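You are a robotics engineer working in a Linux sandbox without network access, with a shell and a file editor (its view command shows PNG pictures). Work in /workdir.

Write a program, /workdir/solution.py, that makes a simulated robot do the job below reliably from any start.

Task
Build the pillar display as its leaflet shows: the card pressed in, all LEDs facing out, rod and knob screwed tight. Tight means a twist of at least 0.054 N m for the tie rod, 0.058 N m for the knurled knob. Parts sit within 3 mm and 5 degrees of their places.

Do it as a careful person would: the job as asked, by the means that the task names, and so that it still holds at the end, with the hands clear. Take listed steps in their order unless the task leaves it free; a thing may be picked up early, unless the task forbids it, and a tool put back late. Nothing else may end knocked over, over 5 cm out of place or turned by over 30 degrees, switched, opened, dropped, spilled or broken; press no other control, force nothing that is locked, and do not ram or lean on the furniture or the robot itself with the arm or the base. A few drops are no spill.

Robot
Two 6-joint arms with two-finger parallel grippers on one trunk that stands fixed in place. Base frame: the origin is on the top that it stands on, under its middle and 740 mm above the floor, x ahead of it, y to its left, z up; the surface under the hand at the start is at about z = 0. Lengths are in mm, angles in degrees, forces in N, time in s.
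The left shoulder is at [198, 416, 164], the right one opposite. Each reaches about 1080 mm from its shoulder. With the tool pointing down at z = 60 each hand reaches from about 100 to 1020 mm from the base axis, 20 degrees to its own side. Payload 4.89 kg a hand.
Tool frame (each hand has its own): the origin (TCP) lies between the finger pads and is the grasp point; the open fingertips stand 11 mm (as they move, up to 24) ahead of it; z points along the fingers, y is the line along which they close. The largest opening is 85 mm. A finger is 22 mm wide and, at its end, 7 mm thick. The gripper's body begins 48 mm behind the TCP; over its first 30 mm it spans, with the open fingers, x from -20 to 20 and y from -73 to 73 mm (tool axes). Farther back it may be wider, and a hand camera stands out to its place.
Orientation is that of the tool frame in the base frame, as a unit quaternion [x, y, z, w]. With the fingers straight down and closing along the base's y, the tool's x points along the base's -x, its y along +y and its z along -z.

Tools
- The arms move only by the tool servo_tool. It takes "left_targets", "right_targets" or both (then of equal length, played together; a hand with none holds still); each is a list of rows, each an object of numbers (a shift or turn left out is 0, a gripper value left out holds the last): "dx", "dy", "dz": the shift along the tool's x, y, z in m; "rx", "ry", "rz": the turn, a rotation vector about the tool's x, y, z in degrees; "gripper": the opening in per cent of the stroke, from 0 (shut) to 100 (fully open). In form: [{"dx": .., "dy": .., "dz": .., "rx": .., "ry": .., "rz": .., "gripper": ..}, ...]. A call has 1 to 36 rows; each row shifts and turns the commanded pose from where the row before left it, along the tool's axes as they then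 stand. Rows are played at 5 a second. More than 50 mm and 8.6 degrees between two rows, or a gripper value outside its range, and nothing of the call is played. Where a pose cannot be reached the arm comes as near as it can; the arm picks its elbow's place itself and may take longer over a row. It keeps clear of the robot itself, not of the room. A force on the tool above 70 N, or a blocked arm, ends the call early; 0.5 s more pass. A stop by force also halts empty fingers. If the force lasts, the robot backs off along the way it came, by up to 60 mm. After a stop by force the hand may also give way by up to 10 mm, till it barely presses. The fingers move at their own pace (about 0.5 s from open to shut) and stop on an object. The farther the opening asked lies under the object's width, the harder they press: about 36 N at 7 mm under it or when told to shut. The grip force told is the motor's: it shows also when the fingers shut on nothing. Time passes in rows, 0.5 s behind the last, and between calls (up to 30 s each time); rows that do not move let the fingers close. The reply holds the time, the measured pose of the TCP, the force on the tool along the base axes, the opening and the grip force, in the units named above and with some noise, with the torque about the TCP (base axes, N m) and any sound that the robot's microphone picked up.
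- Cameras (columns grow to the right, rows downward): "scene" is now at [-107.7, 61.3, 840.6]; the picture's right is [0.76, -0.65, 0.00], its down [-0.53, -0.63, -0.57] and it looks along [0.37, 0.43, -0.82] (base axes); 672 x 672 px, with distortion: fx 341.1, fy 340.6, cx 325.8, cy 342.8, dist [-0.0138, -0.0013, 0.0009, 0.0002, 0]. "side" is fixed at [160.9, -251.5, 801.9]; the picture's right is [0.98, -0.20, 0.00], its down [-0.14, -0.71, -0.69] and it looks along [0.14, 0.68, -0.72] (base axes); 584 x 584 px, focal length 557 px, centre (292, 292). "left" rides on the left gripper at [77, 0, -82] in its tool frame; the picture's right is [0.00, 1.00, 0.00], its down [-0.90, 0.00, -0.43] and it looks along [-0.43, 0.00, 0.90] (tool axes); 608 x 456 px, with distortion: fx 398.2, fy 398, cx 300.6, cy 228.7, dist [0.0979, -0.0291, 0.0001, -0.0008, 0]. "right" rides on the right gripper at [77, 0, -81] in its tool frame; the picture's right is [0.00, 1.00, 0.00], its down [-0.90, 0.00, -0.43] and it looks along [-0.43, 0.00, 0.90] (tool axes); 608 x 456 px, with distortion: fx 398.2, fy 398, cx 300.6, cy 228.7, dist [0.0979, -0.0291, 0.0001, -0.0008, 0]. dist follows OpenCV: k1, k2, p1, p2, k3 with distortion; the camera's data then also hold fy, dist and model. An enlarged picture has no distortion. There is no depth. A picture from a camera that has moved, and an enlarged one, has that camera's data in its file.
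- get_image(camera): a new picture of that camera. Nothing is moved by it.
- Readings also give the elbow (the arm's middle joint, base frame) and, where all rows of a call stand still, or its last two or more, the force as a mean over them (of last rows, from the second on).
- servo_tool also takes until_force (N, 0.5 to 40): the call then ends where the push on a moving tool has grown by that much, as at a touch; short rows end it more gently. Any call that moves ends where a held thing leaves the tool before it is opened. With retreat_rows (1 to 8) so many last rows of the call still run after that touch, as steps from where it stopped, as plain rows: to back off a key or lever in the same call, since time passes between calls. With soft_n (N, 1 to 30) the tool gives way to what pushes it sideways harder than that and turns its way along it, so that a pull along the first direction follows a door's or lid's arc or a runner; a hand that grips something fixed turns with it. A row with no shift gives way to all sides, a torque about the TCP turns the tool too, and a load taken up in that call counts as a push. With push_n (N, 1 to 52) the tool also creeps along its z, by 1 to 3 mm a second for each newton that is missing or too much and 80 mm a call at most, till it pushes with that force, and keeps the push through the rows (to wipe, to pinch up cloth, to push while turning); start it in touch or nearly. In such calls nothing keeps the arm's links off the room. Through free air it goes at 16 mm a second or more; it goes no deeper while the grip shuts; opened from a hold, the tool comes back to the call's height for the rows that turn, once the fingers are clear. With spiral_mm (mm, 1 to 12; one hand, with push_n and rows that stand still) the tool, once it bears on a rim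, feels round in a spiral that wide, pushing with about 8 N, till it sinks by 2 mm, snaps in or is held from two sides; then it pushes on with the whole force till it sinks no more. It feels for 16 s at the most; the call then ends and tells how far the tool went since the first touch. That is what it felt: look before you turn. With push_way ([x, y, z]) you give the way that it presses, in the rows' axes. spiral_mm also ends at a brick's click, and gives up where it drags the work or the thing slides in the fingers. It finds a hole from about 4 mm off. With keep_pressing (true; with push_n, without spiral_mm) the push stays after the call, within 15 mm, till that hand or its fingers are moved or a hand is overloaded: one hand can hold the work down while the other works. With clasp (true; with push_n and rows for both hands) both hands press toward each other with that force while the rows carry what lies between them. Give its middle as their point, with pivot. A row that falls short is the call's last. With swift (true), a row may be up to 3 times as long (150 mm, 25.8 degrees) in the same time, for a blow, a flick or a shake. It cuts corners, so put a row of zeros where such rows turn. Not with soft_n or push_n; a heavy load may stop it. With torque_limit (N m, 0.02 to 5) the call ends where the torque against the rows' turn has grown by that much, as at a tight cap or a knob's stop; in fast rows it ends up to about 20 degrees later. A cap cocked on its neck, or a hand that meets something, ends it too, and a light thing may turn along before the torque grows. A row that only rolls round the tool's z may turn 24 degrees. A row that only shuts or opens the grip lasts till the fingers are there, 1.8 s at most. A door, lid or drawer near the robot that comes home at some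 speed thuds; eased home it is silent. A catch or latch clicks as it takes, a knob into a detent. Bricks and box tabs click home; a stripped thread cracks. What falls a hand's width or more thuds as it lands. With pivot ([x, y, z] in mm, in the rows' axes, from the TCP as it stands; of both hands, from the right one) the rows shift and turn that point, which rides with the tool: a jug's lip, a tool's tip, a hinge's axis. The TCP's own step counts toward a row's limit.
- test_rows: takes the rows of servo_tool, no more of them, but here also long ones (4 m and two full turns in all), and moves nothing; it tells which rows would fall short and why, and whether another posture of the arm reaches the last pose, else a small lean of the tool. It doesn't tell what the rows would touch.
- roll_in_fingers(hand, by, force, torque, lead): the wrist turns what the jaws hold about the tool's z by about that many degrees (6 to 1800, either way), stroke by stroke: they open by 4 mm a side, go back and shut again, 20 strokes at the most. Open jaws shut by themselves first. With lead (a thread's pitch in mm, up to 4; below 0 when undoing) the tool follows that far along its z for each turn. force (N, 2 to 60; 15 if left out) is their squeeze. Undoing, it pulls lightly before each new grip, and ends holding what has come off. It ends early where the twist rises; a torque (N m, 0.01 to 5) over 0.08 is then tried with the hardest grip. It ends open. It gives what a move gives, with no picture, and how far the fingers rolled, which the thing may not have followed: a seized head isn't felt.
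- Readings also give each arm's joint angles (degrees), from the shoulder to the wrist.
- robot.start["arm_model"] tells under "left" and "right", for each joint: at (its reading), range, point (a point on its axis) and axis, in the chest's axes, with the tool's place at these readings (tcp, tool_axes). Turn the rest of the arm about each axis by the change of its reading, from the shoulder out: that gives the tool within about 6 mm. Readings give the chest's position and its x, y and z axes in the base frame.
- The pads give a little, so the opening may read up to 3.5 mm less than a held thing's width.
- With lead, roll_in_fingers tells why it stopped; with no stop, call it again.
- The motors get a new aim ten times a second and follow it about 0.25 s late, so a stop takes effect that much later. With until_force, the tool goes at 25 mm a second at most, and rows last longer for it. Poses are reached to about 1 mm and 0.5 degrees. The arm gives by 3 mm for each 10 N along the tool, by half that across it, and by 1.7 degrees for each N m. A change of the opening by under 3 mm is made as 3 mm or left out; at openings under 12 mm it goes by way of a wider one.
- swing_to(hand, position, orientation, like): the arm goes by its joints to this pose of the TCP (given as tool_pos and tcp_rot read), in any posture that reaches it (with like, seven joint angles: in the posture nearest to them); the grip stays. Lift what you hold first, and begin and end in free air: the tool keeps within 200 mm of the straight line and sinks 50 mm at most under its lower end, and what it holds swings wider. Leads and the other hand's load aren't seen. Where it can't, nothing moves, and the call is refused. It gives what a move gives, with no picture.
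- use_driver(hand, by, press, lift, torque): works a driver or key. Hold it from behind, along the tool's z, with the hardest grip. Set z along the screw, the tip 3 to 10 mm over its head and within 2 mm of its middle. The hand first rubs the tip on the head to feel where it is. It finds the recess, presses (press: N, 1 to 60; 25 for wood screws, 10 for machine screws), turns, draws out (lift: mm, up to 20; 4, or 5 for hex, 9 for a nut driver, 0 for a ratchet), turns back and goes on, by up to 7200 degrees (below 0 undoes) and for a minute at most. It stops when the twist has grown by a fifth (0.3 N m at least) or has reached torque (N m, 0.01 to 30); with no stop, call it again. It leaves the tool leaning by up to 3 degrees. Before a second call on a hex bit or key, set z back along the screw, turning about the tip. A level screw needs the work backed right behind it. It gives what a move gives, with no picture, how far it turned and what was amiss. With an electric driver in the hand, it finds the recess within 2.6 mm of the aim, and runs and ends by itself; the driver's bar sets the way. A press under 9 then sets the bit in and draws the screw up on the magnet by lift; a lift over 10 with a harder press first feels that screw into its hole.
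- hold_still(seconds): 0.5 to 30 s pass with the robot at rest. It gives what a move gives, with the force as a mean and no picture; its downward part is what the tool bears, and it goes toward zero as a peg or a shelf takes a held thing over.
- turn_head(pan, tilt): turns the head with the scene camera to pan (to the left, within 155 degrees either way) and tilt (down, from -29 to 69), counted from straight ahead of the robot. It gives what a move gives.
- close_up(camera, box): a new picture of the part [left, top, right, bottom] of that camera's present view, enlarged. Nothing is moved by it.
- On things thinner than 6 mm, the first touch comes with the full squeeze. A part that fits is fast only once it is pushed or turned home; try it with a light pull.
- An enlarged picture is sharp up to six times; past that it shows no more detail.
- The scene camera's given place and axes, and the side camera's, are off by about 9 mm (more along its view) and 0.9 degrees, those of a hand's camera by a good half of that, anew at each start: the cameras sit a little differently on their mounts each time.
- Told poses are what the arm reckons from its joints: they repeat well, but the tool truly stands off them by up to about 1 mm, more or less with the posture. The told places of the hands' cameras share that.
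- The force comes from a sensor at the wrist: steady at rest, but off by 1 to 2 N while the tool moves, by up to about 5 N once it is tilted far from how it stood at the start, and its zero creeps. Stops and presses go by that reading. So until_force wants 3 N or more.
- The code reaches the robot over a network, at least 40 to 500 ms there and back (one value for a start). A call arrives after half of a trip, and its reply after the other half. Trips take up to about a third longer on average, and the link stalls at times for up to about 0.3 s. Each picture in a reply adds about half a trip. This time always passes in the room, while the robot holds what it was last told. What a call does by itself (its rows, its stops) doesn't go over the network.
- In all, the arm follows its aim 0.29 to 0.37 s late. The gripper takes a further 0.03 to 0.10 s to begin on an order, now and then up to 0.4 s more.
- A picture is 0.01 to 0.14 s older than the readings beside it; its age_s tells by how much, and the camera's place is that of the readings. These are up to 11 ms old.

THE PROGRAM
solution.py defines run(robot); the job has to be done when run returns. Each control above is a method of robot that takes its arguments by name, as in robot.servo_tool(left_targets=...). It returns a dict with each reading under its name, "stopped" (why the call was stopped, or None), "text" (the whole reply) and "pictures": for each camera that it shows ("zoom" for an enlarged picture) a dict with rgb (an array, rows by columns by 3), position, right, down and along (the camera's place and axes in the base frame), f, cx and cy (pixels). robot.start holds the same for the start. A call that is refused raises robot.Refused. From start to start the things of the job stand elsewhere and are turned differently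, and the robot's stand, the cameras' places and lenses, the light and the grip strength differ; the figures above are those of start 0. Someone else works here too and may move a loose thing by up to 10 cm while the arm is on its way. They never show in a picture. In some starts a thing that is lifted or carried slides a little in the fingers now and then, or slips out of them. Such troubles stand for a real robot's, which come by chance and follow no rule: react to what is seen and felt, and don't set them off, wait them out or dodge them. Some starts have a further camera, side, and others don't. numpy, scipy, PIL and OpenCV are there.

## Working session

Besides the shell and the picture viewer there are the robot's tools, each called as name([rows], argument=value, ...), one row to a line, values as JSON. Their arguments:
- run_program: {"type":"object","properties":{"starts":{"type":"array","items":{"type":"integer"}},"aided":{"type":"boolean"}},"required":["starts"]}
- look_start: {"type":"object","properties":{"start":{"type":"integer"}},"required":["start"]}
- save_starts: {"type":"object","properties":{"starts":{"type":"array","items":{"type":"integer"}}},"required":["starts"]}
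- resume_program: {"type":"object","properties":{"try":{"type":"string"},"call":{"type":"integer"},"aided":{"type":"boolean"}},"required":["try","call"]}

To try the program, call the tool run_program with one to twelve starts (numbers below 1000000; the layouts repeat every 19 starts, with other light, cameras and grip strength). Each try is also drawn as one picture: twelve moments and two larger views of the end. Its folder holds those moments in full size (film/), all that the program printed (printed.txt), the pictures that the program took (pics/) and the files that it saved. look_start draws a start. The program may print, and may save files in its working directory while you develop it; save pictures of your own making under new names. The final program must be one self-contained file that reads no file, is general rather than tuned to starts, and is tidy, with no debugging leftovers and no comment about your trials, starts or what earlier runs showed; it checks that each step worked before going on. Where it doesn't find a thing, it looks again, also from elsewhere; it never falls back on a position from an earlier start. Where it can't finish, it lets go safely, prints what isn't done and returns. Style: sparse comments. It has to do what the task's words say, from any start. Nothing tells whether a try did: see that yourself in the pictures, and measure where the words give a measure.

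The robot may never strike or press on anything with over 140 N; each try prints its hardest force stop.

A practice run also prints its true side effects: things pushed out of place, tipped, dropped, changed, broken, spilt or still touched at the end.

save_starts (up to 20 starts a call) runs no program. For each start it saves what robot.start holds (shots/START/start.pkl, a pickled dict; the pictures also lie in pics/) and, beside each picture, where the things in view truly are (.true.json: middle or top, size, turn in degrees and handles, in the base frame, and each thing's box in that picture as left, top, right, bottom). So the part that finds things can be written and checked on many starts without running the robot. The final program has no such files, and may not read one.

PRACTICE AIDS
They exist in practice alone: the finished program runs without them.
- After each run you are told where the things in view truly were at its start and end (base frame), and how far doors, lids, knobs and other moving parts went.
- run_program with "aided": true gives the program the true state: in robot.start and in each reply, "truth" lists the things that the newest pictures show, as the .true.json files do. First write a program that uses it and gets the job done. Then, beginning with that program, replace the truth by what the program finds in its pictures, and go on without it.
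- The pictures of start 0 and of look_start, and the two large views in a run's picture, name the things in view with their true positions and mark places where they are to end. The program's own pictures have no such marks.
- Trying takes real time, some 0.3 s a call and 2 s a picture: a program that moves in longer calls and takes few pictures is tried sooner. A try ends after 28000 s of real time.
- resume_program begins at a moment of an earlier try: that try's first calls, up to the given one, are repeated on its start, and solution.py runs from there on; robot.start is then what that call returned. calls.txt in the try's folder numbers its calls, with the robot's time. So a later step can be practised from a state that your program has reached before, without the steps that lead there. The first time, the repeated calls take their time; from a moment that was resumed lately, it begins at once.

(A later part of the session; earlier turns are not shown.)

```bash
cd /workdir && cat src/g_sight.py
```

```text
# ---------------------------------------------------------------- looking

class Moved(Trouble):
    """A thing was found in a new place, so the plan has to be made anew."""


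class Missing(Trouble):
    """A part is not where it was thought to be."""


def aimed(point, yaw, tilt, side, distance):
    """The tool pose at which the hand's camera has the point in its picture, clear of the fingers."""
    seen = MOUNT[:3, 3] + distance * turn(y=-19)[:3, 2]
    return flat(*point[:2], yaw, point[2]) @ DOWN @ turn(x=side) @ turn(y=tilt) @ shift(*-seen)


def extent(things):
    return np.concatenate([t.corners() for t in things])


class Sight:
    """Finds the things and keeps their places up to date."""

    def __init__(self, rig, planner):
        self.rig, self.world, self.planner = rig, rig.world, planner
        self.kit = {kind: Thing(kind, np.eye(4)) for kind in TOPS}
        self.stock = stock(self.kit['holder'], self.kit['rack'])
        self.views, self.ends, self.unchecked, self.refuted = [], None, set(), []
        self.sought = {thing: (0.0, None) for thing in self.kit.values()}

    def family(self, thing):
        return [thing] + [t for t in self.stock + list(self.kit.values()) if t.parent is thing]

    def standing(self):
        return [t for t in self.kit.values() if t in self.world.things and t.parent is None and not t.astray]

    def firm(self, thing):
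        """A thing and those parts on it that have no play to speak of."""
        return [t for t in self.family(thing) if t is thing or (thing.kind == 'base' and t.kind != 'module')]

    def others(self, *things):
        return [t for t in self.world.things if t not in things and not isinstance(t.parent, Arm)]

    def match(self, view, things, frame, but=()):
        return Match(view, things, frame, self.others(*things, *but))

    def trust(self, thing, T):
        """Less than 1 for a place at which the thing was looked for in vain."""
        return 0.85 ** sum(t is thing and gap(T, at)[0] < 15 for t, at in self.refuted)

    def vacant(self, thing, T):
        others = [t for t in self.world.things if t.parent is None and t is not thing]
        return all(box_distances(T[:3, 3], t.T, t.shape.boxes) > 5 for t in others)

    def spot(self, view, thing, centre=None):
        """The likeliest place of a thing in a view, as (score, pose); a score of 1 is a plain find."""
        far, left, right = self.ends
        centre, reach = (view.T[:2, 3], 520) if centre is None else (centre, 260)
        region = ((max(centre[0] - reach, 0), min(centre[0] + reach, far)), (centre[1] - reach, centre[1] + reach))
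        found = [(score * self.trust(thing, T), T) for score, T in detect(view, thing, self.family(thing)[1:], region)
                 if self.vacant(thing, T)]
        return max(found, key=lambda f: f[0], default=(0.0, None))

    def admit(self, thing, T):
        thing.attach(None, T)
        self.unchecked.add(thing)
        self.sought.pop(thing, None)
        self.world.things += [t for t in self.family(thing) if t not in self.world.things]

    def scan(self, arm, centre=None):
        """Takes a picture and keeps the likeliest place so far of each thing that is sought."""
        self.views.append(self.rig.picture(arm))
        for thing, best in self.sought.items():
            if best[0] < 1.1:
                self.sought[thing] = max(best, self.spot(self.views[-1], thing, centre), key=lambda f: f[0])

    def survey(self):
        """Looks round from high up; the shoulders stay as they are until it is known what stands near them."""
        self.views = [self.rig.head_picture(pan, 62) for pan in (45, -45)]
        self.ends = table_ends(self.views)
        for pitch, lean in ((-25, 0), (-15, 27), (-15, -27), (5, 0)):
            for arm in self.world.arms:
                heading = arm.config(arm.T)[0]
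                poses = arm.pose(np.array([(heading, reach, 720, math.radians(pitch), math.radians(lean), 0)
                                           for reach in range(300, 541, 40)]))
                for T in sorted(poses, key=lambda T: abs(T[0, 3] - 380)):
                    with suppress(Trouble):
                        self.rig.travel(arm, T, parking=False)
                        self.scan(arm)
                        break
            self.ends = table_ends(self.views)
            self.world.fixed = walls(self.ends)
        note('survey', len(self.views), np.round(self.ends), *[f'{t.kind} {s:.2f}' for t, (s, T) in self.sought.items()])  # DBG
        found = sorted(self.sought.items(), key=lambda item: -item[1][0])
        for thing, (score, T) in found:
            if score > 0.35 and self.vacant(thing, T):
                self.admit(thing, T)
        self.world.fixed.append((np.eye(4), box(500, 3000, 0, 270, 950)[None]))
        for thing, (score, _) in found:
            if score < 0.85 or thing in self.sought:
                self.locate(thing)
        self.fence()

    def fence(self):
        things = self.standing()
        y = self.kit['base'].T[1, 3]
        leaflet = find_leaflet(self.views, things, ((200, self.ends[0]), (y - 550, y + 550)))
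        note('leaflet', None if leaflet is None else np.round([*apply(leaflet, (97, 0, 0))[:2], yaw_of(leaflet) - 90]))  # DBG
        self.world.fence(shift(extent(things)[:, 0].max() + 20, y) if leaflet is None else leaflet, self.ends)

    def around(self, point, distances, near=None):
        """Poses that look at a point, each with a cost; those turned like near are liked best."""
        poses = []
        for yaw, tilt, side, distance in itertools.product(range(0, 360, 30), (-8, 8, 24), (0, 20, -20), distances):
            T = aimed(point, yaw, tilt, side, distance)
            cost = abs(tilt - 8) / 12 + abs(side) / 8 + (distance - distances[0]) / 50
            poses.append((cost + (0 if near is None else gap(near, T)[1] / 25), T))
        return poses

    def vantage(self, arms, things, poses):
        """Takes one of the arms to one of the poses from which the things show well; returns that arm."""
        choices = []
        for arm in arms:
            costs = self.planner.rate(arm, [[T] for _, T in poses], arm.opening, load=self.rig.load(arm))
            costs += [cost + 4 * (not arm.calibrated) for cost, _ in poses]
            for k in np.argsort(costs)[:10]:
                if costs[k] < np.inf:
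                    count = len(self.match(self.rig.view(arm, poses[k][1]), things, np.eye(4)).points) if things else 1
                    choices.append((costs[k] - 7 * math.log(count + 1), arm, poses[k][1]))
        for _, arm, T in sorted(choices, key=lambda c: c[0]):
            with suppress(NoWay):
                self.rig.travel(arm, T)
                return arm
        raise NoWay('no place to look from')

    def locate(self, thing, arms=None):
        """Searches the table for a thing, beginning where it was last seen and ending close by the shoulders."""
        known, arms = thing in self.world.things, arms or self.world.arms
        last = np.mean([t.T[:2, 3] for t in ([thing] if known else self.world.things or arms)], 0)
        spots = [(last + (d, d), arms, last) for d in (0, 70, -70) if known]
        for xs, ys, teams in (((200, 480), range(-600, 901, 250), [arms]),
                              ((130, 340), range(-725, 901, 250), [[arm] for arm in arms])):
            spots += [(p, team, None) for p in sorted(itertools.product(xs, ys), key=lambda p: norm(p - last))
                      for team in teams]
        self.sought.setdefault(thing, (0.0, None))
        for k, (spot, team, centre) in enumerate(spots):
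            score, T = self.sought[thing]
            if score > max(0.75, 1.05 - 0.05 * k):
                return self.admit(thing, T)
            with suppress(NoWay):
                self.scan(self.vantage(team, [], self.around([*spot, 0], (470, 540))), centre)
                note('locate', thing.kind, np.round(spot), f'{self.sought[thing][0]:.2f}', view=self.views[-1])  # DBG
        del self.sought[thing]
        raise (Missing if thing.kind in SEATS else Trouble)(f'the {thing.kind} was not found')

    def fit(self, view, thing, reach=12.0, loose=0.0):
        turning = thing.kind != 'knob'
        match = self.match(view, self.firm(thing), level(thing.T)).search((reach, reach, 0, 0, 0, 4 * turning))
        return match.refine((6, 6, 0.7 * turning + 6 * loose, loose, loose, 4 * turning))

    def look(self, arms, thing, near=None, poses=()):
        """Measures where a thing stands on the table."""
        family, before = self.firm(thing), thing.T
        middle = extent(family).mean(0)
        distance = 170 + 0.8 * np.ptp(extent(family), axis=0).max()
        arm = self.vantage(arms, family, list(poses) + [
            (cost + 6, T) for cost, T in self.around(middle, (distance, distance + 70), near)])
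        match = self.fit(self.rig.picture(arm, extent(family), 22), thing)
        note('look', thing.kind, match=match)  # DBG
        good = match.support() > 0.45
        if good and thing in self.unchecked:
            support, thing.local = orient(match.view, thing, self.family(thing)[1:], level(match.T), 2.0)
            match, good = self.fit(match.view, thing, 3.0), support > 0.33
        if not good:
            self.refuted.append((thing, before))
            self.locate(thing, arms)
            raise Moved(f'the {thing.kind} has to be looked at again')
        thing.local = match.T
        self.unchecked.discard(thing)
        if gap(before, thing.T)[0] > 15 or gap(before, thing.T)[1] > 15:
            raise Moved(f'the {thing.kind} stands otherwise than it was thought to')

    def calibrate(self, arm):
        """Finds how the hand's camera sits on its mount, from views of one thing from several sides."""
        if arm.calibrated:
            return
        self.rig.grip(arm, 85)
        plans = []
        for thing in (t for t in self.standing() if t.kind != 'knob'):
            middle = apply(thing.T, (0, 0, 30))
            heading = math.degrees(arm.config(shift(*middle) @ DOWN)[0])
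            wishes = [[aimed(middle, heading + roll + more, tilt + lean, side, distance + back)
                       for back in (0, 50, 110) for more in (0, 25, -25) for lean in (0, -18, 14) for side in (0, 18, -18)]
                      for roll, tilt, distance in ((-110, 5, 250), (-55, 20, 420), (0, 0, 240), (55, 20, 420), (110, 5, 250))]
            costs = [self.planner.rate(arm, np.array(w)[:, None], 85) + np.arange(len(w)) / 12 for w in wishes]
            poses = [w[c.argmin()] for w, c in zip(wishes, costs) if c.min() < np.inf]
            plans.append((sum(min(c.min(), 25) for c in costs) + 12 * (thing.kind != 'base'), thing, poses))
        _, thing, poses = min(plans, key=lambda p: p[0])
        matches = []
        for T in poses:
            with suppress(NoWay):
                self.rig.travel(arm, T)
                matches.append(self.fit(self.rig.picture(arm, thing.corners(), 35), thing, 16, 1.0))
                note('cal', thing.kind, match=matches[-1])  # DBG
        matches = [m for m in matches if m.support() > 0.55]
        if len(matches) >= 3:
            def residuals(v):
                arm.eye = twist(v[:6])
                errors = [m.errors(m.pixels(np.r_[v[6:9], 0, 0, v[9]]))[m.fits] / m.scale / math.sqrt(m.fits.sum())
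                          for m in matches]
                return np.concatenate([e / 0.1 for e in errors] + [v / (5, 5, 7, 0.6, 0.6, 0.6, 30, 30, 0.3, 10)])
            result = least_squares(residuals, np.zeros(10))
            misfit = 0.1 * norm(residuals(result.x)[:-10]) / math.sqrt(len(matches))
            note('eye', arm.name, len(matches), result.x, f'{misfit:.2f}')  # DBG
            if misfit < 0.7:
                thing.local, arm.calibrated = level(thing.T) @ flat(*result.x[[6, 7, 9]]), True
                return
            arm.eye = np.eye(4)
        self.locate(thing)
        raise Trouble(f'the {arm.name} camera could not be set up')

    def pinpoint(self, arm, part):
        """Measures a part by itself, from close above."""
        leaning, turning, found = part.kind == 'rod', not part.shape.rounds, []
        view, before = self.rig.picture(arm, part.corners(), 90 if leaning else 25), part.T
        if part.views:
            score, T = settle(part.views + [view], part, before, self.others(part), False)
            near = self.match(view, [Thing(part.kind, T)], T, [part]).refine((1, 1, 1, 0, 0, 0))
            note('pin2', part.kind, f'{score:.2f}', untwist(inv(before) @ T), truth(part), match=near)  # DBG
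            if near.support() < 0.25 or gap(before, T)[0] > 8:
                raise Missing(f'the {part.kind} is not where it was seen')
            return part.attach(part.parent, near.change @ T)
        for angle in (0, 180) if part.kind == 'module' else (0,):
            part.attach(part.parent, before @ turn(z=angle))
            for reach in ((0, 0, 0, 10, 10, 0), (0, 0, 0, 2, 2, 0)) if leaning else ((3, 3, 0, 0, 0, 0),):
                match = self.match(view, [part], part.T @ shift(z=24 if part.parent else 0)).search(reach)
                match.refine((0.6, 0.6, 0.5, 3, 3, 0) if leaning else (2, 2, 0.4, 0.5, 0.3, 2 * turning))
                part.attach(part.parent, match.change @ part.T)
            facing = 2 * greenness(view, [part]) if part.kind == 'module' else 0
            found.append((match.support() + facing, match.support(), part.T))
            note('pin', part.kind, f'{facing:.2f}', untwist(inv(before) @ part.T), truth(part), match=match)  # DBG
        _, support, T = max(found, key=lambda f: f[0])
        part.attach(part.parent, T)
        if support < (0.55 if leaning else 0.4) or part.kind in ('card', 'rod') and tint(view, part) == 0:
            part.attach(part.parent, before)
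            raise Missing(f'the {part.kind} is not where it was seen')
        if gap(before, T)[1] > 4.5:
            raise Moved(f'the {part.kind} stands otherwise than it was thought to')

    def in_hand(self, arm):
        """Measures how the held part has slid and swung in the fingers; if it has, against two backgrounds."""
        part, views = arm.held, []
        while True:
            views.append(self.rig.picture(arm, np.concatenate([part.corners(), part.corners() - SAG * UP]), 20))
            views[-1].screens.pop()
            T = swung(views[-1], part, arm) if part.kind == 'cap' else hanging(views, part, arm)
            higher = raised(arm.aim, 45)
            note('hand', part.kind, len(views), untwist(inv(part.T) @ T), truth(part, T), match=Match(views[-1], [part], part.T), extra=dict(opening=arm.opening, gripped=arm.gripped))  # DBG
            if len(views) == 2 or max(gap(T, part.T)) < 1.5 or self.world.room(arm, higher, arm.opening)[0] < 0:
                break
            self.rig.move(arm, higher, 15)
        arm.gripped, arm.slid = arm.opening, max(arm.slid + (part.T - T)[2, 3], 0)
        part.attach(arm, T)

    def seated(self, arm, part):
        """Whether a part that was just let go shows in its place."""
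        match = self.match(self.rig.picture(arm, part.corners(), 25), [part], part.T @ shift(z=part.shape.height))
        match.search((2, 2, 0, 0, 0, 0)).refine((1.5, 1.5, 1, 0.5, 0.5, 1.0 * (not part.shape.rounds)))
        note('seated', part.kind, truth(part), match=match)  # DBG
        return match.support() > 0.4 and abs(match.x[2]) < 2.5

    def has_moved(self, arm, thing):
        """Whether what the hand's camera sees of a thing plainly differs from where it should be."""
        match = self.match(self.rig.picture(arm), self.firm(thing), level(thing.T))
        match.search((4, 4, 0, 0, 0, 0)).refine((2, 2, 1, 0.3, 0.3, 1))
        note('there', thing.kind, match=match)  # DBG
        return len(match.points) > 60 and match.support() < 0.25

    def surround(self, point, distance, offsets, points=None):
        """Pictures of a point, with the camera as near as may be to these offsets from above it."""
        views, arm = [], None
        for offset in offsets:
            poses = [(cost + norm((T @ MOUNT)[:2, 3] - point[:2] - offset) / (distance / 25), T)
                     for cost, T in self.around(point, (distance, distance + 60), arm and arm.T)]
            with suppress(NoWay):
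                arm = self.vantage([a for a in self.world.arms if a.calibrated], [], poses)
                views.append(self.rig.picture(arm, points))
        return views

    def follow(self, views):
        """Takes in small shifts of the things on the table, such as a falling part causes."""
        for thing in self.standing():
            match = max((self.fit(view, thing) for view in views), key=lambda m: m.fits.sum() * m.support())
            if match.support() > 0.55 and max(gap(match.T, thing.T)) > 2:
                thing.local = match.T

    def search(self, part, places, likely):
        """Looks for a fallen part round each of the places in turn, first from afar and then from near."""
        sides = np.array([(1, 0), (-0.5, 0.87), (-0.5, -0.87), (0, 0)])
        for place in places:
            views = self.surround(np.r_[place, 20], 400, 170 * sides)
            if len(views) < 2:
                continue
            self.follow(views)
            found = candidates(views, part, self.others(), place, likely)
            note('far', part.kind, np.round(place), *[f'{s:.2f}' for s, _ in found[:3]], view=views[-1], more=views)  # DBG
            while found and found[0][0] > 0.22:
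                middle = apply(found[0][1], part.shape.bounds.mean(0))
                same = [norm(apply(T, part.shape.bounds.mean(0)) - middle) < 30 for _, T in found]
                seeds = [T for (_, T), near in zip(found, same) if near][:6]
                found = [f for f, near in zip(found, same) if not near and f[0] > 0.35]
                ghost = Thing(part.kind, seeds[0])
                self.world.things.append(ghost)
                try:
                    close = self.surround(middle, 260, 95 * sides[:3], lattice(*np.add.outer(middle, (-45, 45))).tolist()
                                          + ghost.corners().tolist())
                finally:
                    self.world.things.remove(ghost)
                close = close if len(close) > 2 else close + views
                score, T = candidates(close, part, self.others(), middle[:2], seeds)[0]
                note('near', part.kind, f'{score:.2f}', truth(part, T), view=close[0], more=close, pose=T)  # DBG
                if score * self.trust(part, T) > 0.33:
                    part.views = close
                    return T
        raise Trouble(f'the fallen {part.kind} was not found')

    def free_spots(self, part, length=0.0):
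        """Bare places on the mat with room for a part, the nearest to the base first."""
        middle, radius = self.kit['base'].T[:2, 3], max(norm(part.shape.bounds[1, :2]) + 30, length + 15)
        plan, mat, _ = bare_mat(self.views, [(c - 400, c + 400) for c in middle], 10)
        bare = cv2.erode((mat > 0.6).astype(np.uint8), np.ones((2 * round(radius / 10) + 1,) * 2), borderValue=0)
        points = plan.points[::2, ::2][bare[::2, ::2] > 0]
        balls = np.c_[points + radius * UP, np.full(len(points), radius)][:, None]
        points = points[self.world.ball_room(balls, [part]) > 0, :2]
        spots = []
        for point in sorted(points, key=lambda p: norm(p - middle) + 2 * self.planner.inset(shift(*p))):
            spots += [point] if all(norm(point - spot) > 50 for spot in spots) else []
        return spots[:16]
```

```bash
cd /workdir && cat src/h_job.py dev/notes.py
```

```text
# ---------------------------------------------------------------- the job

TIGHT = 0.08  # N m
NAMES = {'card': 'card', 'rod': 'tie rod', 'post': 'corner post', 'module': 'LED module', 'cap': 'cap', 'knob': 'knob'}


class Slid(Trouble):
    """The held part has slid so far that it has to be taken anew."""


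def hops(kind, holder):
    """Offsets to try in turn when a part does not go in."""
    if holder is None:
        return [(0, 0)]
    if holder.kind == 'rack':
        return [(0, 0), (3, 0), (-3, 0), (6, 0), (-6, 0), (0, 3), (0, -3)]
    if kind == 'module':
        return [(x, y) for y in (0, 2.5, -2.5) for x in (0, 1.6, -1.6, 3.2, -3.2)]
    rings = [(r * math.cos(a), r * math.sin(a)) for r, n in ((1.8, 6), (3.6, 10))
             for a in np.arange(n) * 2 * math.pi / n]
    return [(0, 0)] + sorted(rings, key=lambda hop: math.hypot(hop[0], 1.2 * hop[1]))


def misfit(part, T):
    """How far a part's outermost points are from where they would be at pose T."""
    points = lattice(*part.shape.bounds.T) * ((0, 0, 1) if part.shape.rounds else 1)
    return norm(apply(part.T, points) - apply(T, points)).max()


class Job:
    def __init__(self, robot):
        self.rig = Rig(robot)
        self.world = self.rig.world
        self.planner = Planner(self.world)
        self.sight = Sight(self.rig, self.planner)
        self.base, self.rack = self.sight.kit['base'], self.sight.kit['rack']
        self.todo = list(ORDER)
        self.rack_moved, self.lost = np.zeros(2), None

    def clearance(self, part, grasp):
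        """How far the hand draws back from a grasp to have its fingers well over the part."""
        return part.corners()[:, 2].max() - apply(part.T @ grasp.G, (0, 0, PAD))[2] + 40

    def seize(self, option):
        """Looks at a part and shuts the fingers on it."""
        part, arm, grasp = option.part, option.arm, option.grasp
        height = self.clearance(part, grasp)
        self.sight.calibrate(arm)
        if not part.astray:
            self.rig.grip(arm, 85)
            self.sight.look([arm], part.parent or part, part.T @ grasp.G)
        self.rig.grip(arm, grasp.width + SPARE)
        self.rig.travel(arm, part.drawn(grasp.G, height))
        self.sight.pinpoint(arm, part)
        self.rig.move(arm, [part.drawn(grasp.G, h) for h in (height, height - 24)], 15)
        blocked = self.rig.feel(arm, part.T @ grasp.G)
        if not blocked:
            self.rig.grip(arm, 0)
        note('seize', part.kind, blocked, arm.opening, untwist(inv(arm.T) @ part.T @ grasp.G), self.rig.force(arm))  # DBG
        if blocked or abs(arm.opening - grasp.width) > 2.5:
            self.rig.grip(arm, grasp.width + SPARE)
            self.rig.move(arm, part.drawn(grasp.G, height), 15)
            raise Missing(f'the fingers missed the {part.kind}')

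    def take(self, option):
        """Takes a part and lifts it; True if it had fallen into its seat and could be finished where it was."""
        part, arm, grasp = option.part, option.arm, option.grasp
        self.seize(option)
        if part.parent is self.rack and len(self.world.on(self.rack)) == 1 and norm(self.rack_moved) > 20:
            self.slide(option, self.rack, -self.rack_moved)
        pad, depth = shift(z=PAD), stroke_of(part, part.parent) + part.sunk
        off = untwist(inv(arm.T @ pad) @ part.T @ grasp.G @ pad) * (1, 0, 1, 0, 1, 0)
        lifted = part.drawn(grasp.G, depth + HOVER)
        entered = option.parent is self.base and misfit(part, raised(option.target, self.height(option))) < 3
        if not part.astray:
            part.home = part.parent, part.local
        part.attach(arm, arm.T @ pad @ twist(off) @ inv(grasp.G @ pad))
        part.views, part.sunk = [], 0
        arm.held, arm.gripped, arm.slid, self.rig.sounds = part, arm.opening, 0.0, ''
        if entered and self.height(option) < option.stroke + 1.5 and self.holds(option):
            return True
        self.rig.move(arm, lifted, 10)
        return False

    def slide(self, option, thing, offset):
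        """Drags a thing by what is in the fingers, easing its weight so that it does not jam."""
        arm, before = option.arm, option.arm.T
        start = raised(arm.aim, 3)
        self.rig.move(arm, start, pressing=True)
        self.rig.feel(arm, shift(*offset * (1 + 3 / norm(offset))) @ start, 35)
        self.rig.move(arm, shift(*(arm.T - before)[:2, 3]) @ before)
        moved = (arm.T - before)[:2, 3]
        note('slide', thing.kind, offset, moved)  # DBG
        thing.local = shift(*moved) @ thing.local
        if thing is self.rack:
            self.rack_moved = self.rack_moved + moved

    def let_go(self, option):
        arm = option.arm
        self.rig.grip(arm, option.grasp.width + LOOSE)
        self.rig.move(arm, raised(arm.aim, self.clearance(option.part, option.grasp)), 15)

    def make_room(self):
        """Slides the rack and the base away from a shoulder where they stand too near it."""
        for _ in range(3):
            offsets = self.planner.make_room(self.base, self.rack, self.todo)
            note('room', *offsets)  # DBG
            if not np.any(offsets):
                return
            for thing, offset in zip((self.rack, self.base), offsets):
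                option = self.planner.drag(thing, offset) if offset.any() else None
                if option:
                    self.seize(option)
                    self.slide(option, thing, offset)
                    self.let_go(option)
                    self.sight.look([option.arm], thing, option.arm.T)

    def prepare(self):
        main = min(self.world.arms, key=lambda arm: norm(arm.foot - self.base.T[:3, 3]))
        self.sight.calibrate(main)
        for kind in ('rack', 'holder'):
            self.sight.look(self.world.arms, self.sight.kit[kind])
        self.sight.fence()
        self.make_room()

    def detour(self, part):
        """A first move for a part on the table that cannot go to the base as it is."""
        planner, spots = self.planner, self.sight.free_spots(part)
        if not part.astray:
            return planner.relay(part, spots, lambda: planner.to_base(part, self.base))
        return planner.rescue(part, self.base, spots) or part.kind != 'cap' and planner.relay(
            part, self.sight.free_spots(part, part.shape.height / 2), lambda: planner.rescue(part, self.base, spots[:4]),
            lying(part)) or None

    def choose(self, kind):
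        option = self.planner.next_move(kind, self.base)
        loose = [t for t in self.world.things if t.kind == kind and t.parent is None]
        if option is None and loose:
            option = self.detour(loose[0])
        if option is None:
            self.make_room()
            raise Trouble(f'no arm can bring the {kind} to the base')
        note('choose', kind, option.arm.name, f'{option.cost:.1f}', option.parent and option.parent.kind, np.round(option.seat[:3, 3]), option.grasp.width, f'{math.degrees(math.acos(min(1, -option.grasp.G[2, 2]))):.0f}')  # DBG
        return option

    def height(self, option):
        """How far the part is above its seat."""
        return option.part.T[2, 3] - option.target[2, 3]

    def check_grasp(self, option, limit):
        part, arm = option.part, option.arm
        self.sight.in_hand(arm)
        swing = gap(inv(part.local), option.grasp.G)[1] * (part.kind == 'cap')
        if option.parent is self.base and (arm.slid > limit or swing > 3.5):
            raise Slid(f'the {part.kind} has slid in the fingers')

    def aim(self, option):
        """Measures the seat and the held part from beside the seat, then goes over it."""
        part, arm = option.part, option.arm

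        def over(height):
            return raised(option.target @ inv(part.local), option.stroke + HOVER + height)
        if option.parent is None:
            self.rig.travel(arm, over(0))
        else:
            y = over(0)[:3, 1]
            poses = [((abs(a) + abs(b) + h) / 30, shift(*(a * unit(np.cross(UP, y)) + b * y)) @ over(h))
                     for a in (0, -40) for b in (22, -22, 50, -50) for h in (5, 35)]
            self.sight.look([arm], option.parent, over(0), poses)
        self.check_grasp(option, 8 if part.kind == 'card' else math.inf)
        self.rig.travel(arm, over(0))

    def insert(self, option):
        """Lowers the held part into its seat; if that fails, it is drawn straight out again unless it holds fast."""
        try:
            self.feel_in(option)
        except Trouble as trouble:
            out = raised(option.arm.aim, max(option.stroke - self.height(option), 0) + HOVER)
            if isinstance(trouble, Dropped) or not self.rig.feel(option.arm, out, 10):
                raise

    def feel_in(self, option):
        part, arm = option.part, option.arm
        height = option.stroke + 2
        for k, hop in enumerate(hops(part.kind, option.parent)):
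            goal = option.target @ shift(*hop) @ inv(part.local)
            self.rig.feel(arm, raised(goal, height + 3))
            note('over', part.kind, np.round(hop, 1), untwist(inv(option.target @ shift(*hop)) @ part.T))  # DBG
            touched = self.rig.feel(arm, raised(goal, -8), 6, 3.5, 10)
            note('touch', part.kind, touched, untwist(inv(option.target) @ part.T), self.rig.force(arm), truth(part))  # DBG
            if not touched or k == 0 and option.parent and self.sight.has_moved(arm, option.parent):
                break
            height = self.height(option)
            if self.holds(option):
                return
            self.rig.move(arm, raised(arm.aim, 3))
        raise Trouble(f'the {part.kind} does not go in')

    def holds(self, option):
        """Finishes what the first touch began, and tells whether the part may be let go."""
        kind, height = option.part.kind, self.height(option)
        if option.parent is self.base and kind == 'card':
            return self.press_card(option)
        if option.parent is self.base and kind in ('rod', 'knob'):
            return self.start_thread(option)
        if kind != 'cap' and 4 < height < min(option.stroke - 8, 30):
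            self.rig.feel(option.arm, raised(option.arm.aim, -height - 8), 12, 3.5, 10)
            self.rig.move(option.arm, raised(option.arm.aim, 1.5))
            return True
        return height < (4 if option.parent else 12)

    def press_card(self, option):
        """Presses until the slot snaps; hard only once the slot has a hold of the card."""
        arm = option.arm
        if not self.snaps(arm, 15):
            entered = option.part.T
            if self.height(option) > 4.3 and not self.resists(arm, arm.T):
                return False
            if not self.snaps(arm, 24):
                if not self.resists(arm, arm.T):
                    raise Slid('the card has slid in the fingers')
                self.bear_on_shield(option, raised(entered, 0.7))
                if not (self.snaps(arm, 32) or self.snaps(arm, 40) or self.resists(arm, arm.T)):
                    raise Slid('the card does not hold')
        self.rig.feel(arm, raised(arm.aim, -8), 10, 2)
        note('card', f'{self.height(option):.1f}', self.rig.force(arm))  # DBG
        return True

    def snaps(self, arm, force):
        """Presses straight down, allowing for the arm's greater give along the tool, unless a snap has been heard."""
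        if 'snap' not in self.rig.sounds:
            give = 0.15 * force * (UP + arm.T[2, 2] * arm.T[:3, 2])
            self.rig.move(arm, shift(*-give - 7 * UP) @ arm.T, 2, until_force=force)
            note('card', force, f'{arm.held.T[2, 3] - 35.5:.1f}', self.rig.reply.get('heard'), self.rig.force(arm))  # DBG
        return 'snap' in self.rig.sounds

    def bear_on_shield(self, option, card):
        """Takes the card anew by its top, with the fingertips on the ledge of its shield, where they cannot slide."""
        arm = option.arm
        tips = apply(arm.T, lattice((-11, 11), (0,), (fingertip(2),)))
        tip = tips[tips[:, 2] < tips[:, 2].min() + 1].mean(0)
        self.rig.grip(arm, option.grasp.width + LOOSE)
        with suppress(Trouble):
            self.rig.move(arm, shift(*apply(card, (0, 0, 52.7)) - tip) @ arm.T, 10)
        self.rig.grip(arm, 0)
        option.part.attach(arm, card)
        arm.gripped, arm.slid = arm.opening, SAG
        note('shield', arm.opening)  # DBG

    def resists(self, arm, T):
        """Whether the held part resists a light pull from the tool pose T."""
        self.rig.move(arm, T, pressing=True)
        rest = self.rig.force(arm)[2]
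        self.rig.move(arm, raised(T, 2), pressing=True)
        note('pull', rest, rest - self.rig.force(arm)[2])  # DBG
        return rest - self.rig.force(arm)[2] > 1.5

    def start_thread(self, option):
        """Gives the part half a turn and tries with a light pull whether the thread has taken."""
        arm, axis, start = option.arm, option.target, raised(option.arm.aim, -1)
        spare = max(math.degrees(arm.config(start)[5]) + 169, 0)
        poses = [axis @ turn(z=-a) @ inv(axis) @ start for a in FIRST_TURN if a <= spare]
        self.rig.move(arm, poses, pressing=True)
        note('turned', f'{self.height(option):.1f}', self.rig.force(arm))  # DBG
        taken = self.resists(arm, raised(poses[-1], 1))
        self.rig.move(arm, raised(poses[-1], 0.8) if taken else [raised(T, 3) for T in poses[::-1]])
        return taken

    def tighten(self, option):
        """Turns a part whose thread has taken until the twist stops it twice running."""
        arm, stops, turned = option.arm, 0, 0.0
        self.rig.grip(arm, option.grasp.width + LOOSE)
        centre = apply(option.target @ option.grasp.G, (0, 0, option.stroke * -0.6))
        centred = np.r_[arm.config(shift(*centre) @ DOWN)[:5], arm.config(arm.T)[5]]
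        self.rig.move(arm, curve(arm, [arm.config(arm.aim), centred]))
        while stops < 2 and turned < 4000:
            reply = self.rig.read(self.rig.robot.roll_in_fingers(hand=arm.name, by=900, lead=1.0, torque=TIGHT))
            arm.aim, rolled = arm.T, abs(float(reply.get('fingers rolled', 900)))
            note('roll', reply['stopped'], rolled, arm.T[:3, 3], reply.get('heard'), arm.config(arm.T)[5])  # DBG
            stops = 0 if not reply['stopped'] else stops + 1 if rolled < 45 else 1
            turned += max(rolled, 45)
        return stops == 2

    def release(self, option):
        """Lets go of a part that is down in its place, and checks that it stays there."""
        part, arm, fitted = option.part, option.arm, option.parent is self.base
        arm.held = None
        part.attach(option.parent, option.target)
        if fitted and part.kind in ('rod', 'knob'):
            good = self.tighten(option)
            self.let_go(option)
        else:
            self.let_go(option)
            good = fitted and part.kind == 'card' or self.sight.seated(arm, part)
        if not good or part.parent is None and part.kind not in TOPS:
            self.lose(part)
        elif fitted:
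            self.todo.remove(part.kind)

    def refuge(self, option, at_home):
        """Where the held part can be stood for a new grasp: where it came from, or on the bare table."""
        part, arm, grasp = option.part, option.arm, option.grasp
        places = [(part.home[0], [part.home[1] @ turn(z=a) for a in TURNS[part.kind]])]
        rests = [([np.eye(4)], 0)] * (part.kind not in ('card', 'rod'))
        for poses, length in rests + [(lying(part), part.shape.height / 2)] * (not part.upright):
            spots = self.sight.free_spots(part, length)[:8]
            places += [(None, table_seats(spots, poses))] if spots else []
        options = (self.planner.seating(part, arm, grasp, *place) for place in (places if at_home else places[::-1]))
        return next(filter(None, options), option)

    def deliver(self, option):
        """Places the held part; after a failure it tries afresh, and in the end stands the part somewhere safe."""
        part, arm, grasp = option.part, option.arm, option.grasp
        at_home = itertools.cycle((True, False, False))
        for attempt in range(8):
            try:
                if attempt == 0 and part.upright:
                    self.check_grasp(option, 7 if part.shape.height < 100 else 14)
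                self.aim(option)
                self.insert(option)
                return option
            except Trouble as trouble:
                if isinstance(trouble, Dropped):
                    raise
                print(f'Trying again: {trouble}.')
                note('trouble', trouble)  # DBG
                onward = attempt < 3 and option.parent is self.base and not isinstance(trouble, Slid)
            onward = onward and self.planner.seating(part, arm, grasp, *self.planner.open_seats(part, self.base))
            option = onward or self.refuge(option, next(at_home))
        raise Trouble(f'the {part.kind} cannot be set down')

    def lose(self, part):
        """Strikes a part off what is known, so that it is looked for next."""
        part.attach(None, part.T)
        self.world.things.remove(part)
        self.lost = part

    def recover(self):
        """Finds the lost part; it may be in a seat, in its holder or anywhere around."""
        part, (parent, local) = self.lost, self.lost.home or (None, self.lost.local)
        home, last = local if parent is None else parent.T @ local, part.T[:2, 3]
        seats = [self.base.T @ S for S in self.planner.open_seats(part, self.base)[1]]
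        places = [last]
        for place in [home[:2, 3], self.base.T[:2, 3]] + [last + 230 * turn(z=a)[:2, 0] for a in range(0, 360, 60)]:
            places += [place] if norm(places - place).min() > 130 else []
        likely = [home, part.T, level(part.T)] + seats[::len(TURNS[part.kind])]
        part.local = self.sight.search(part, places, likely)
        if part.kind in ('post', 'module') and part.T[2, 2] < -0.3:
            part.local = part.T @ end_for_end(part)
        if part.shape.rounds:
            part.local = part.T @ turn(z=math.degrees(math.atan2(-part.T[2, 0], part.T[2, 1])))
        self.world.things.append(part)
        self.lost, part.home = None, (parent, local)
        seat = min((self.base.T @ S for S in self.planner.open_seats(part, self.base)[1]), key=lambda S: misfit(part, S))
        if misfit(part, seat) < 4 and part.kind in ('post', 'module', 'cap'):
            part.attach(self.base, seat)
            part.views = []
            self.todo.remove(part.kind)
        elif parent and min(misfit(part, parent.T @ local @ turn(z=a)) for a in range(0, 360, 90)) < 7:
            part.attach(parent, part.T)
        elif part.kind in TOPS and misfit(part, level(part.T)) < 3:
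            part.local, part.views = level(part.T), []
        elif part.upright:
            under = [t for t in self.sight.standing() if box_distances(part.T[:3, 3], t.T, t.shape.boxes) < 45]
            part.sunk = max([stroke_of(part, t) for t in under] + [0])
        note('found', part.kind, part.parent and part.parent.kind, part.astray, part.sunk, untwist(part.T), truth(part))  # DBG

    def step(self):
        if self.lost:
            return self.recover()
        option = self.choose(self.todo[0])
        part, arm = option.part, option.arm
        try:
            self.release(option if self.take(option) else self.deliver(option))
        except Dropped:
            note('dropped', part.kind, part.T[:3, 3])  # DBG
            arm.held = None
            self.lose(part)
            self.rig.grip(arm, option.grasp.width + LOOSE)
            self.rig.move(arm, raised(arm.aim, max(OVERHEAD - arm.T[2, 3], 40)), 15)
            raise
        except Missing:
            self.sight.refuted.append((part, part.T))
            if part.parent:
                self.sight.look([arm], part.parent)
            self.lose(part)
            raise

    def loosen(self):
        """Opens fingers that were left shut."""
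        for arm in self.world.arms:
            if arm.shut and arm.held is None:
                self.rig.grip(arm, arm.opening + LOOSE)

    def persist(self, action, attempts=6):
        for attempt in range(attempts):
            try:
                return action()
            except Trouble as trouble:
                if attempt == attempts - 1 or any(arm.held for arm in self.world.arms):
                    raise
                print(f'Trying again: {trouble}.')
                note('trouble', trouble)  # DBG
                self.loosen()

    def build(self):
        self.sight.survey()
        self.persist(self.prepare)
        for _ in range(5 * len(ORDER)):
            if not self.todo:
                return
            self.persist(self.step)
        raise Trouble('too many attempts have failed')

    def withdraw(self):
        """Lowers what is still held until it is borne, lets go and raises the hands."""
        for arm in self.world.arms:
            with suppress(Trouble):
                if arm.held:
                    self.rig.feel(arm, raised(arm.aim, -arm.held.corners()[:, 2].min() - 8), 5)
            arm.held = None
            with suppress(Trouble):
                self.loosen()
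                if arm.T[2, 3] < OVERHEAD + 70:
                    self.rig.move(arm, raised(arm.aim, OVERHEAD + 70 - arm.T[2, 3]), 15)


def run(robot):
    job = Job(robot)
    start_notes(job)  # DBG
    try:
        job.build()
        print('The pillar display is built.')
    except (Trouble, robot.Refused) as trouble:
        print(f'Stopped: {trouble}. Not done:', ', '.join(NAMES[kind] for kind in job.todo))
    job.withdraw()
import pickle,time,os
np.set_printoptions(precision=2,suppress=True,linewidth=200)
NOTES={'n':0,'job':None,'log':None}
def start_notes(job):
    NOTES['job']=job; NOTES['log']=open('log.txt','w'); NOTES['trace']=open('trace.txt','w'); NOTES['t0']=time.time(); os.makedirs('dbg',exist_ok=True)
def note(*a,match=None,view=None,more=None,pose=None,extra=None):
    job=NOTES['job']; a=list(a)
    if job is None: return
    if match is not None or view is not None:
        NOTES['n']+=1; name=f"dbg/{NOTES['n']:03d}_{a[0]}_{a[1]}"; v=view or match.view
        im=np.clip(v.rgb*1.5,0,255).astype(np.uint8)
        if match is not None:
            for p,f in zip(match.pixels(match.x),match.fits): cv2.circle(im,tuple((p*16).astype(int)),16,(255,255,0) if f else (255,0,255),-1,cv2.LINE_AA,4)
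            a+=[f'n={len(match.points)} s={match.support():.2f}',match.x]
        a+=[f"#{NOTES['n']}"]
        if pose is not None:
            g=Thing(a[1],pose)
            for p,q in v.project(apply(pose,edges_of(g,v.T[:3,3]))): cv2.line(im,tuple((p*16).astype(int)),tuple((q*16).astype(int)),(255,255,0),1,cv2.LINE_AA,4)
        cv2.imwrite(name+'.jpg',im[...,::-1],[cv2.IMWRITE_JPEG_QUALITY,88])
        th=job.world.things
        pickle.dump(dict(rgb=v.rgb.astype(np.uint8),f=v.f,centre=v.centre,told=v.told,eye=None if v.arm is None else v.arm.eye,screens=v.screens,balls=v.balls,ends=job.sight.ends,
            things=[(t.kind,t.T,th.index(t.parent) if t.parent in th else ('arm' if t.parent else None)) for t in th],
            chosen=[] if match is None else [th.index(t) for t in match.things if t in th],frame=None if match is None else match.frame,truth=NOTES.get('truth'),extra=extra or NOTES.get('extra'),pose=pose,more=[dict(rgb=w.rgb.astype(np.uint8),f=w.f,centre=w.centre,T=w.T,screens=w.screens,balls=w.balls) for w in more or []]),open(name+'.pkl','wb'))
    print(f"{job.rig.reply['time_s']:.0f}",*a,file=NOTES['log'],flush=True)
def trace(rig,arm,rows,options):
    if NOTES['job'] is None: return
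    r=rig.reply
    print(r['time_s'],arm.name[0],len(rows),options,arm.T[:3,3],arm.opening,r[arm.name+'_wrist_force'],(r['stopped'] or '')[:110],r.get('heard',''),{k:v for k,v in r.items() if k not in rig.robot.start and k not in ('heard','stopped','truth') and 'mean' not in k} or '',file=NOTES['trace'],flush=True)
def errs(arm,goal,n):
    if NOTES['job'] is None: return
    f=lambda A,B:np.r_[A[:3,3]-B[:3,3],Rotation.from_matrix(A[:3,:3]@B[:3,:3].T).as_rotvec(degrees=True)].round(3).tolist()
    print(repr((arm.name,n,f(goal,arm.aim),f(arm.T,goal),arm.config(arm.T).round(3).tolist())),file=open('errs.txt','a'))

TRUE={'card':'player card','rod':'tie rod','post':'corner post','module':'narrow led module','cap':'pillar cap','knob':'knurled knob','base':'pillar base','holder':'post holder','rack':'module holder'}
class Spy:
    def __init__(self,robot): self.r=robot
    def __getattr__(self,k):
        f=getattr(self.r,k)
        if k!='close_up': return f
        def g(**a):
            r=f(**a); NOTES['truth']=r.get('truth'); return r
        return g
def truth(part,T=None):
    if T is not None: part=Thing(part.kind,T)
    t=NOTES.get('truth')
    if not t: return ''
    if isinstance(t,dict): t=t.get('things',[])
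    mid=apply(part.T,part.shape.bounds.mean(0))
    c=[(np.array(x['centre'])-mid,x) for x in t if x['name']==TRUE[part.kind]]
    if not c: return 'TRUE none'
    d,x=min(c,key=lambda e:norm(e[0]))
    return f"TRUE {np.round(d@part.T[:3,:3],1)} tilt {x.get('tilt')}"
```

```bash
cd /workdir && cat dev/ed.py dev/path.py dev/dead.py dev/state.py dev/plan_test.py dev/lib.py && ls runs | tail -8 && free -m && df -h /workdir | tail -1
```

```text
def sub(p,a,b):
    p={'e':'e_'}.get(p,p)
    p='/workdir/src/'+[f for f in __import__('os').listdir('/workdir/src') if f.startswith(p)][0]
    s=open(p).read(); assert s.count(a)==1,(p,s.count(a),a); open(p,'w').write(s.replace(a,b))
def cut(p,a,b,new):
    p={'e':'e_'}.get(p,p)
    p='/workdir/src/'+[f for f in __import__('os').listdir('/workdir/src') if f.startswith(p)][0]
    s=open(p).read(); assert s.count(a)==1,(p,s.count(a),a); i=s.index(a); j=len(s) if b is None else s.index(b,i+1); open(p,'w').write(s[:i]+new+s[j:])
from resc import *
def world(run,n):
    s=int(run.split('start')[1])%19; w,th=setup(s); v,things,_,d=shot(run,n); w.things=things; th={t.kind:t for t in things if t.kind in TOPS}
    rig=Rig.__new__(Rig); rig.world=w; rig.arms=w.arms
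    return w,th,rig,v
if __name__=='__main__':
    w,th,rig,v=world('038_start68',95); L,R=w.arms; L.T=L.aim=v.told@inv(MOUNT); R.T=R.aim=R.pose(np.array([0.68,540,720,0.08,0,0])); p=Planner(w)
    o=p.next_move('knob',th['base']); part=o.part; L.opening=46
    print(o.cost,L.config(part.T@o.grasp.G)*[57.3,1,1,57.3,57.3,57.3])
    print(w.room(L,[part.drawn(o.grasp.G,h) for h in range(0,300,20)],46,[part]))
    g=part.drawn(o.grasp.G,42.5); print(w.room(L,[L.aim,g],46), rig.route(L,g) is not None)
    path=rig.route(L,g); print(rig.in_the_way(L,path) if path else None)
from path import *
def fake(rig):
    def move(arm,poses,*a,**k):
        poses=np.array(poses).reshape(-1,4,4)
        if rig.in_the_way(arm,poses): print('   (in the way in move)')
        arm.T=arm.aim=poses[-1]; print('  move',arm.name,len(poses),arm.config(arm.T)*[57.3,1,1,57.3,57.3,57.3]); return True
    rig.move=move
if __name__=='__main__':
    w,th,rig,v=world('038_start58',121); L,R=w.arms; fake(rig)
    E=[eval(l) for l in open('/workdir/runs/038_start58/errs.txt')]
    L.T=L.aim=L.pose(np.array([e for e in E if e[0]=='left'][-1][-1])); R.T=R.aim=v.told@inv(MOUNT); R.opening=33
    p=Planner(w); o=p.next_move('post',th['base']); print(o.arm.name,o.part.T[:3,3],np.degrees(w.swing(L)),np.degrees(w.swing(R)))
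    g=o.part.drawn(o.grasp.G,60); print(L.config(L.T)*[57.3,1,1,57.3,57.3,57.3],R.config(R.T)*[57.3,1,1,57.3,57.3,57.3],R.config(g)*[57.3,1,1,57.3,57.3,57.3])
    print('gaps',rig.arm_gap(R,[R.T],[L.T]),rig.arm_gap(R,[g],[L.T]),rig.arm_gap(R,rig.route(R,g),[L.T]))
    t0=time.time()
    try: rig.travel(R,g); print('ok')
    except NoWay as e: print(e)
    print(time.time()-t0)
import sys; sys.path.insert(0,'/workdir/dev')
from dead import *
D=[57.3,1,1,57.3,57.3,57.3]
def state(run,n,name,t):
    w,th,rig,v=world(run,n); fake(rig); arm=[a for a in w.arms if a.name==name][0]; o=w.other(arm)
    tr=[l for l in open(f'/workdir/runs/{run}/trace.txt') if float(l.split()[0])<=t and l.split()[1]==o.name[0]][-1]
    import re; pos=np.array(re.search(r'\[([^\]]*)\]',tr).group(1).split(),float)
    E=[eval(l) for l in open(f'/workdir/runs/{run}/errs.txt')]
    c=min((np.array(e[-1]) for e in E if e[0]==o.name),key=lambda c:norm(o.pose(c)[:3,3]-pos)); o.T=o.aim=o.pose(c)
    arm.T=arm.aim=v.told@inv(MOUNT); d=shot(run,n)[3]
    for t in w.things:
        if isinstance(t.parent,Arm): T=t.T; t.attach(arm,T); arm.held=t
    if d['extra']: arm.opening=d['extra']['opening']
    return w,th,rig,arm,o
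if __name__=='__main__':
  for run,n,name,t in (('040_start68',94,'left',908),('040_start78',40,'right',476)):
    w,th,rig,arm,o=state(run,n,name,t); p=Planner(w); part=arm.held
    print(run,arm.config(arm.T)*D,o.config(o.T)*D,np.degrees(w.swing(arm)),np.degrees(w.swing(o)))
    op=p.seating(part,arm,grasps(part.kind)[0],*p.open_seats(part,th['base'])); g=raised(op.target@inv(part.local),op.stroke+HOVER+5)
    print(arm.config(g)*D, w.room(arm,[arm.T,g],arm.opening,load=rig.load(arm)))
    print(w.room(arm,[raised(arm.T,h) for h in range(0,260,20)],arm.opening,load=rig.load(arm)).round())
    path=rig.route(arm,g); print(path and len(path), path and rig.arm_gap(arm,path,[o.T]))
    try: rig.travel(arm,g)
    except NoWay as e: print(e)
    if path:
        for q in rig.retreats(o,[arm.T]+path[::-2]): print('  retreat',o.config(q[-1])*D,rig.arm_gap(o,q,[arm.T]).round(),rig.arm_gap(o,[o.T],[arm.T]).round(),rig.arm_gap(arm,path,[q[-1]]).round())
import sys,time,pickle; sys.path.insert(0,'/workdir/dev')
from layouts import *
exec(''.join(open(f'/workdir/src/{n}.py').read() for n in ('a_shapes','b_arm','c_plan')))
np.set_printoptions(precision=0,suppress=True)
def setup(s):
    L=layout(s); st=pickle.load(open(f'/workdir/shots/{s}/start.pkl','rb'))
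    arms=[Arm('left',(60,420)),Arm('right',(60,-420))]
    for a in arms:
        a.T=shift(*st[a.name+'_tool_pos']); a.T[:3,:3]=Rotation.from_quat(st[a.name+'_tcp_rot']).as_matrix()
    w=World(arms); th={k:Thing(k,flat(*L[k])) for k in ('base','holder','rack','cap','knob')}
    w.things=list(th.values())+stock(th['holder'],th['rack'])
    lx,ly,lyaw=L['leaflet']; w.fence(flat(lx,ly,lyaw+90)@shift(-97),(lx+120,L['holder'][1]+320,-1200))
    return w,th
if __name__=='__main__':
  for s in map(int,sys.argv[1:]):
    w,th=setup(s); p=Planner(w); t0=time.time(); out=[]; base=th['base']
    r,b=p.make_room(base,th['rack'],ORDER); t1=time.time()
    th['rack'].local=shift(*r)@th['rack'].local; base.local=shift(*b)@base.local
    for kind in ORDER:
        o=p.next_move(kind,base)
        if o is None:
            out.append(kind[0].upper()+'---'); continue
        o.part.attach(base,o.target); o.arm.calibrated=True; o.arm.T=o.target@o.grasp.G
        out.append(f"{kind[0]}{o.arm.name[0].upper()}{o.cost:.0f}/{math.degrees(math.acos(-o.grasp.G[2,2])):.0f}")
    print(s,f'{t1-t0:.0f}s {time.time()-t1:.0f}s',r,b,' '.join(out),flush=True)
import sys,glob,pickle,time; sys.path.insert(0,'/workdir/dev')
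exec(compile(''.join(open(p).read() for p in sorted(glob.glob('/workdir/src/*.py'))),'src','exec'))
from PIL import Image
Spy=lambda r:r
note=trace=errs=truth=lambda *a,**k:None
from mont import mont
np.set_printoptions(precision=2,suppress=True,linewidth=170)
def view(d,eye=None):
    v=View.__new__(View); v.rgb=d['rgb'].astype(np.float32); v.f=d['f']; v.centre=d['centre']; v.told=d['told']; v.arm=None; v.screens=d.get('screens',[]); v.tag=d['tag']; v.d=d
    if d.get('tool') is not None:
        v.tool=d['tool']; v.arm=Arm('left',(60,420)); v.arm.eye=d.get('eye',np.eye(4)) if eye is None else eye
        if not v.screens: v.screens=[(v.tool,finger_boxes(85)+[[-2],[2]])]
    return v
def lines(v,E,img=None,col=(255,255,0),s=1,gain=1.3):
    im=cv2.resize(np.clip(v.rgb*gain,0,255).astype(np.uint8),None,fx=s,fy=s,interpolation=cv2.INTER_CUBIC) if img is None else img
    for a,b in np.clip((v.project(np.array(E,float).reshape(-1,3)).reshape(-1,2,2)+0.5)*s-0.5,-5000,5000):
        cv2.line(im,tuple((a*16).astype(int)),tuple((b*16).astype(int)),col,1,cv2.LINE_AA,4)
    return im
def old(name,h='left'):
    p=pickle.load(open(f'/workdir/runs/{name}.pkl','rb')); st=p.get('state')
    a=Arm(h,(60,420)); a.eye=twist(np.load('/workdir/dev/he4.npy')) if h=='left' else np.eye(4)
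    a.T=shift(*st[h+'_tool_pos']); a.T[:3,:3]=Rotation.from_quat(st[h+'_tcp_rot']).as_matrix(); a.opening=st[h+'_gripper_width']
    return View(p,a)
def draw(m,img=None,s=1,gain=1.5,T=None):
    v=m.view; im=cv2.resize(np.clip(v.rgb*gain,0,255).astype(np.uint8),None,fx=s,fy=s,interpolation=cv2.INTER_CUBIC) if img is None else img
    for p,f in zip((m.pixels(m.x)+0.5)*s-0.5,m.fits):
        cv2.circle(im,tuple((p*16).astype(int)),16,(255,255,0) if f else (255,0,255),-1,cv2.LINE_AA,4)
    return im
def shot(run,n):
    d=pickle.load(open(glob.glob(f'/workdir/runs/{run}*/dbg/{n:03d}_*.pkl')[0],'rb'))
    a=None
    if d['eye'] is not None: a=Arm('left',(60,420)); a.eye=d['eye']; a.T=d['told']@inv(MOUNT)
    v=View(d['rgb'],d['f'],d['centre'],d['told'],a,d['screens'],d['balls'])
    th=[Thing(k,T) for k,T,p in d['things']]
    for t,(k,T,p) in zip(th,d['things']):
        if p is not None: t.attach(a if p=='arm' else th[p],T)
    return v,th,[th[i] for i in d['chosen']],d
040_start68
040_start71
040_start73
040_start78
040_start79
040_start80
040_start81
041_start71
               total        used        free      shared  buff/cache   available
Mem:            3984         323        3709          13         150        3661
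Swap:              0           0           0
/dev/vda        252G  7.1G   75G   9% /
```

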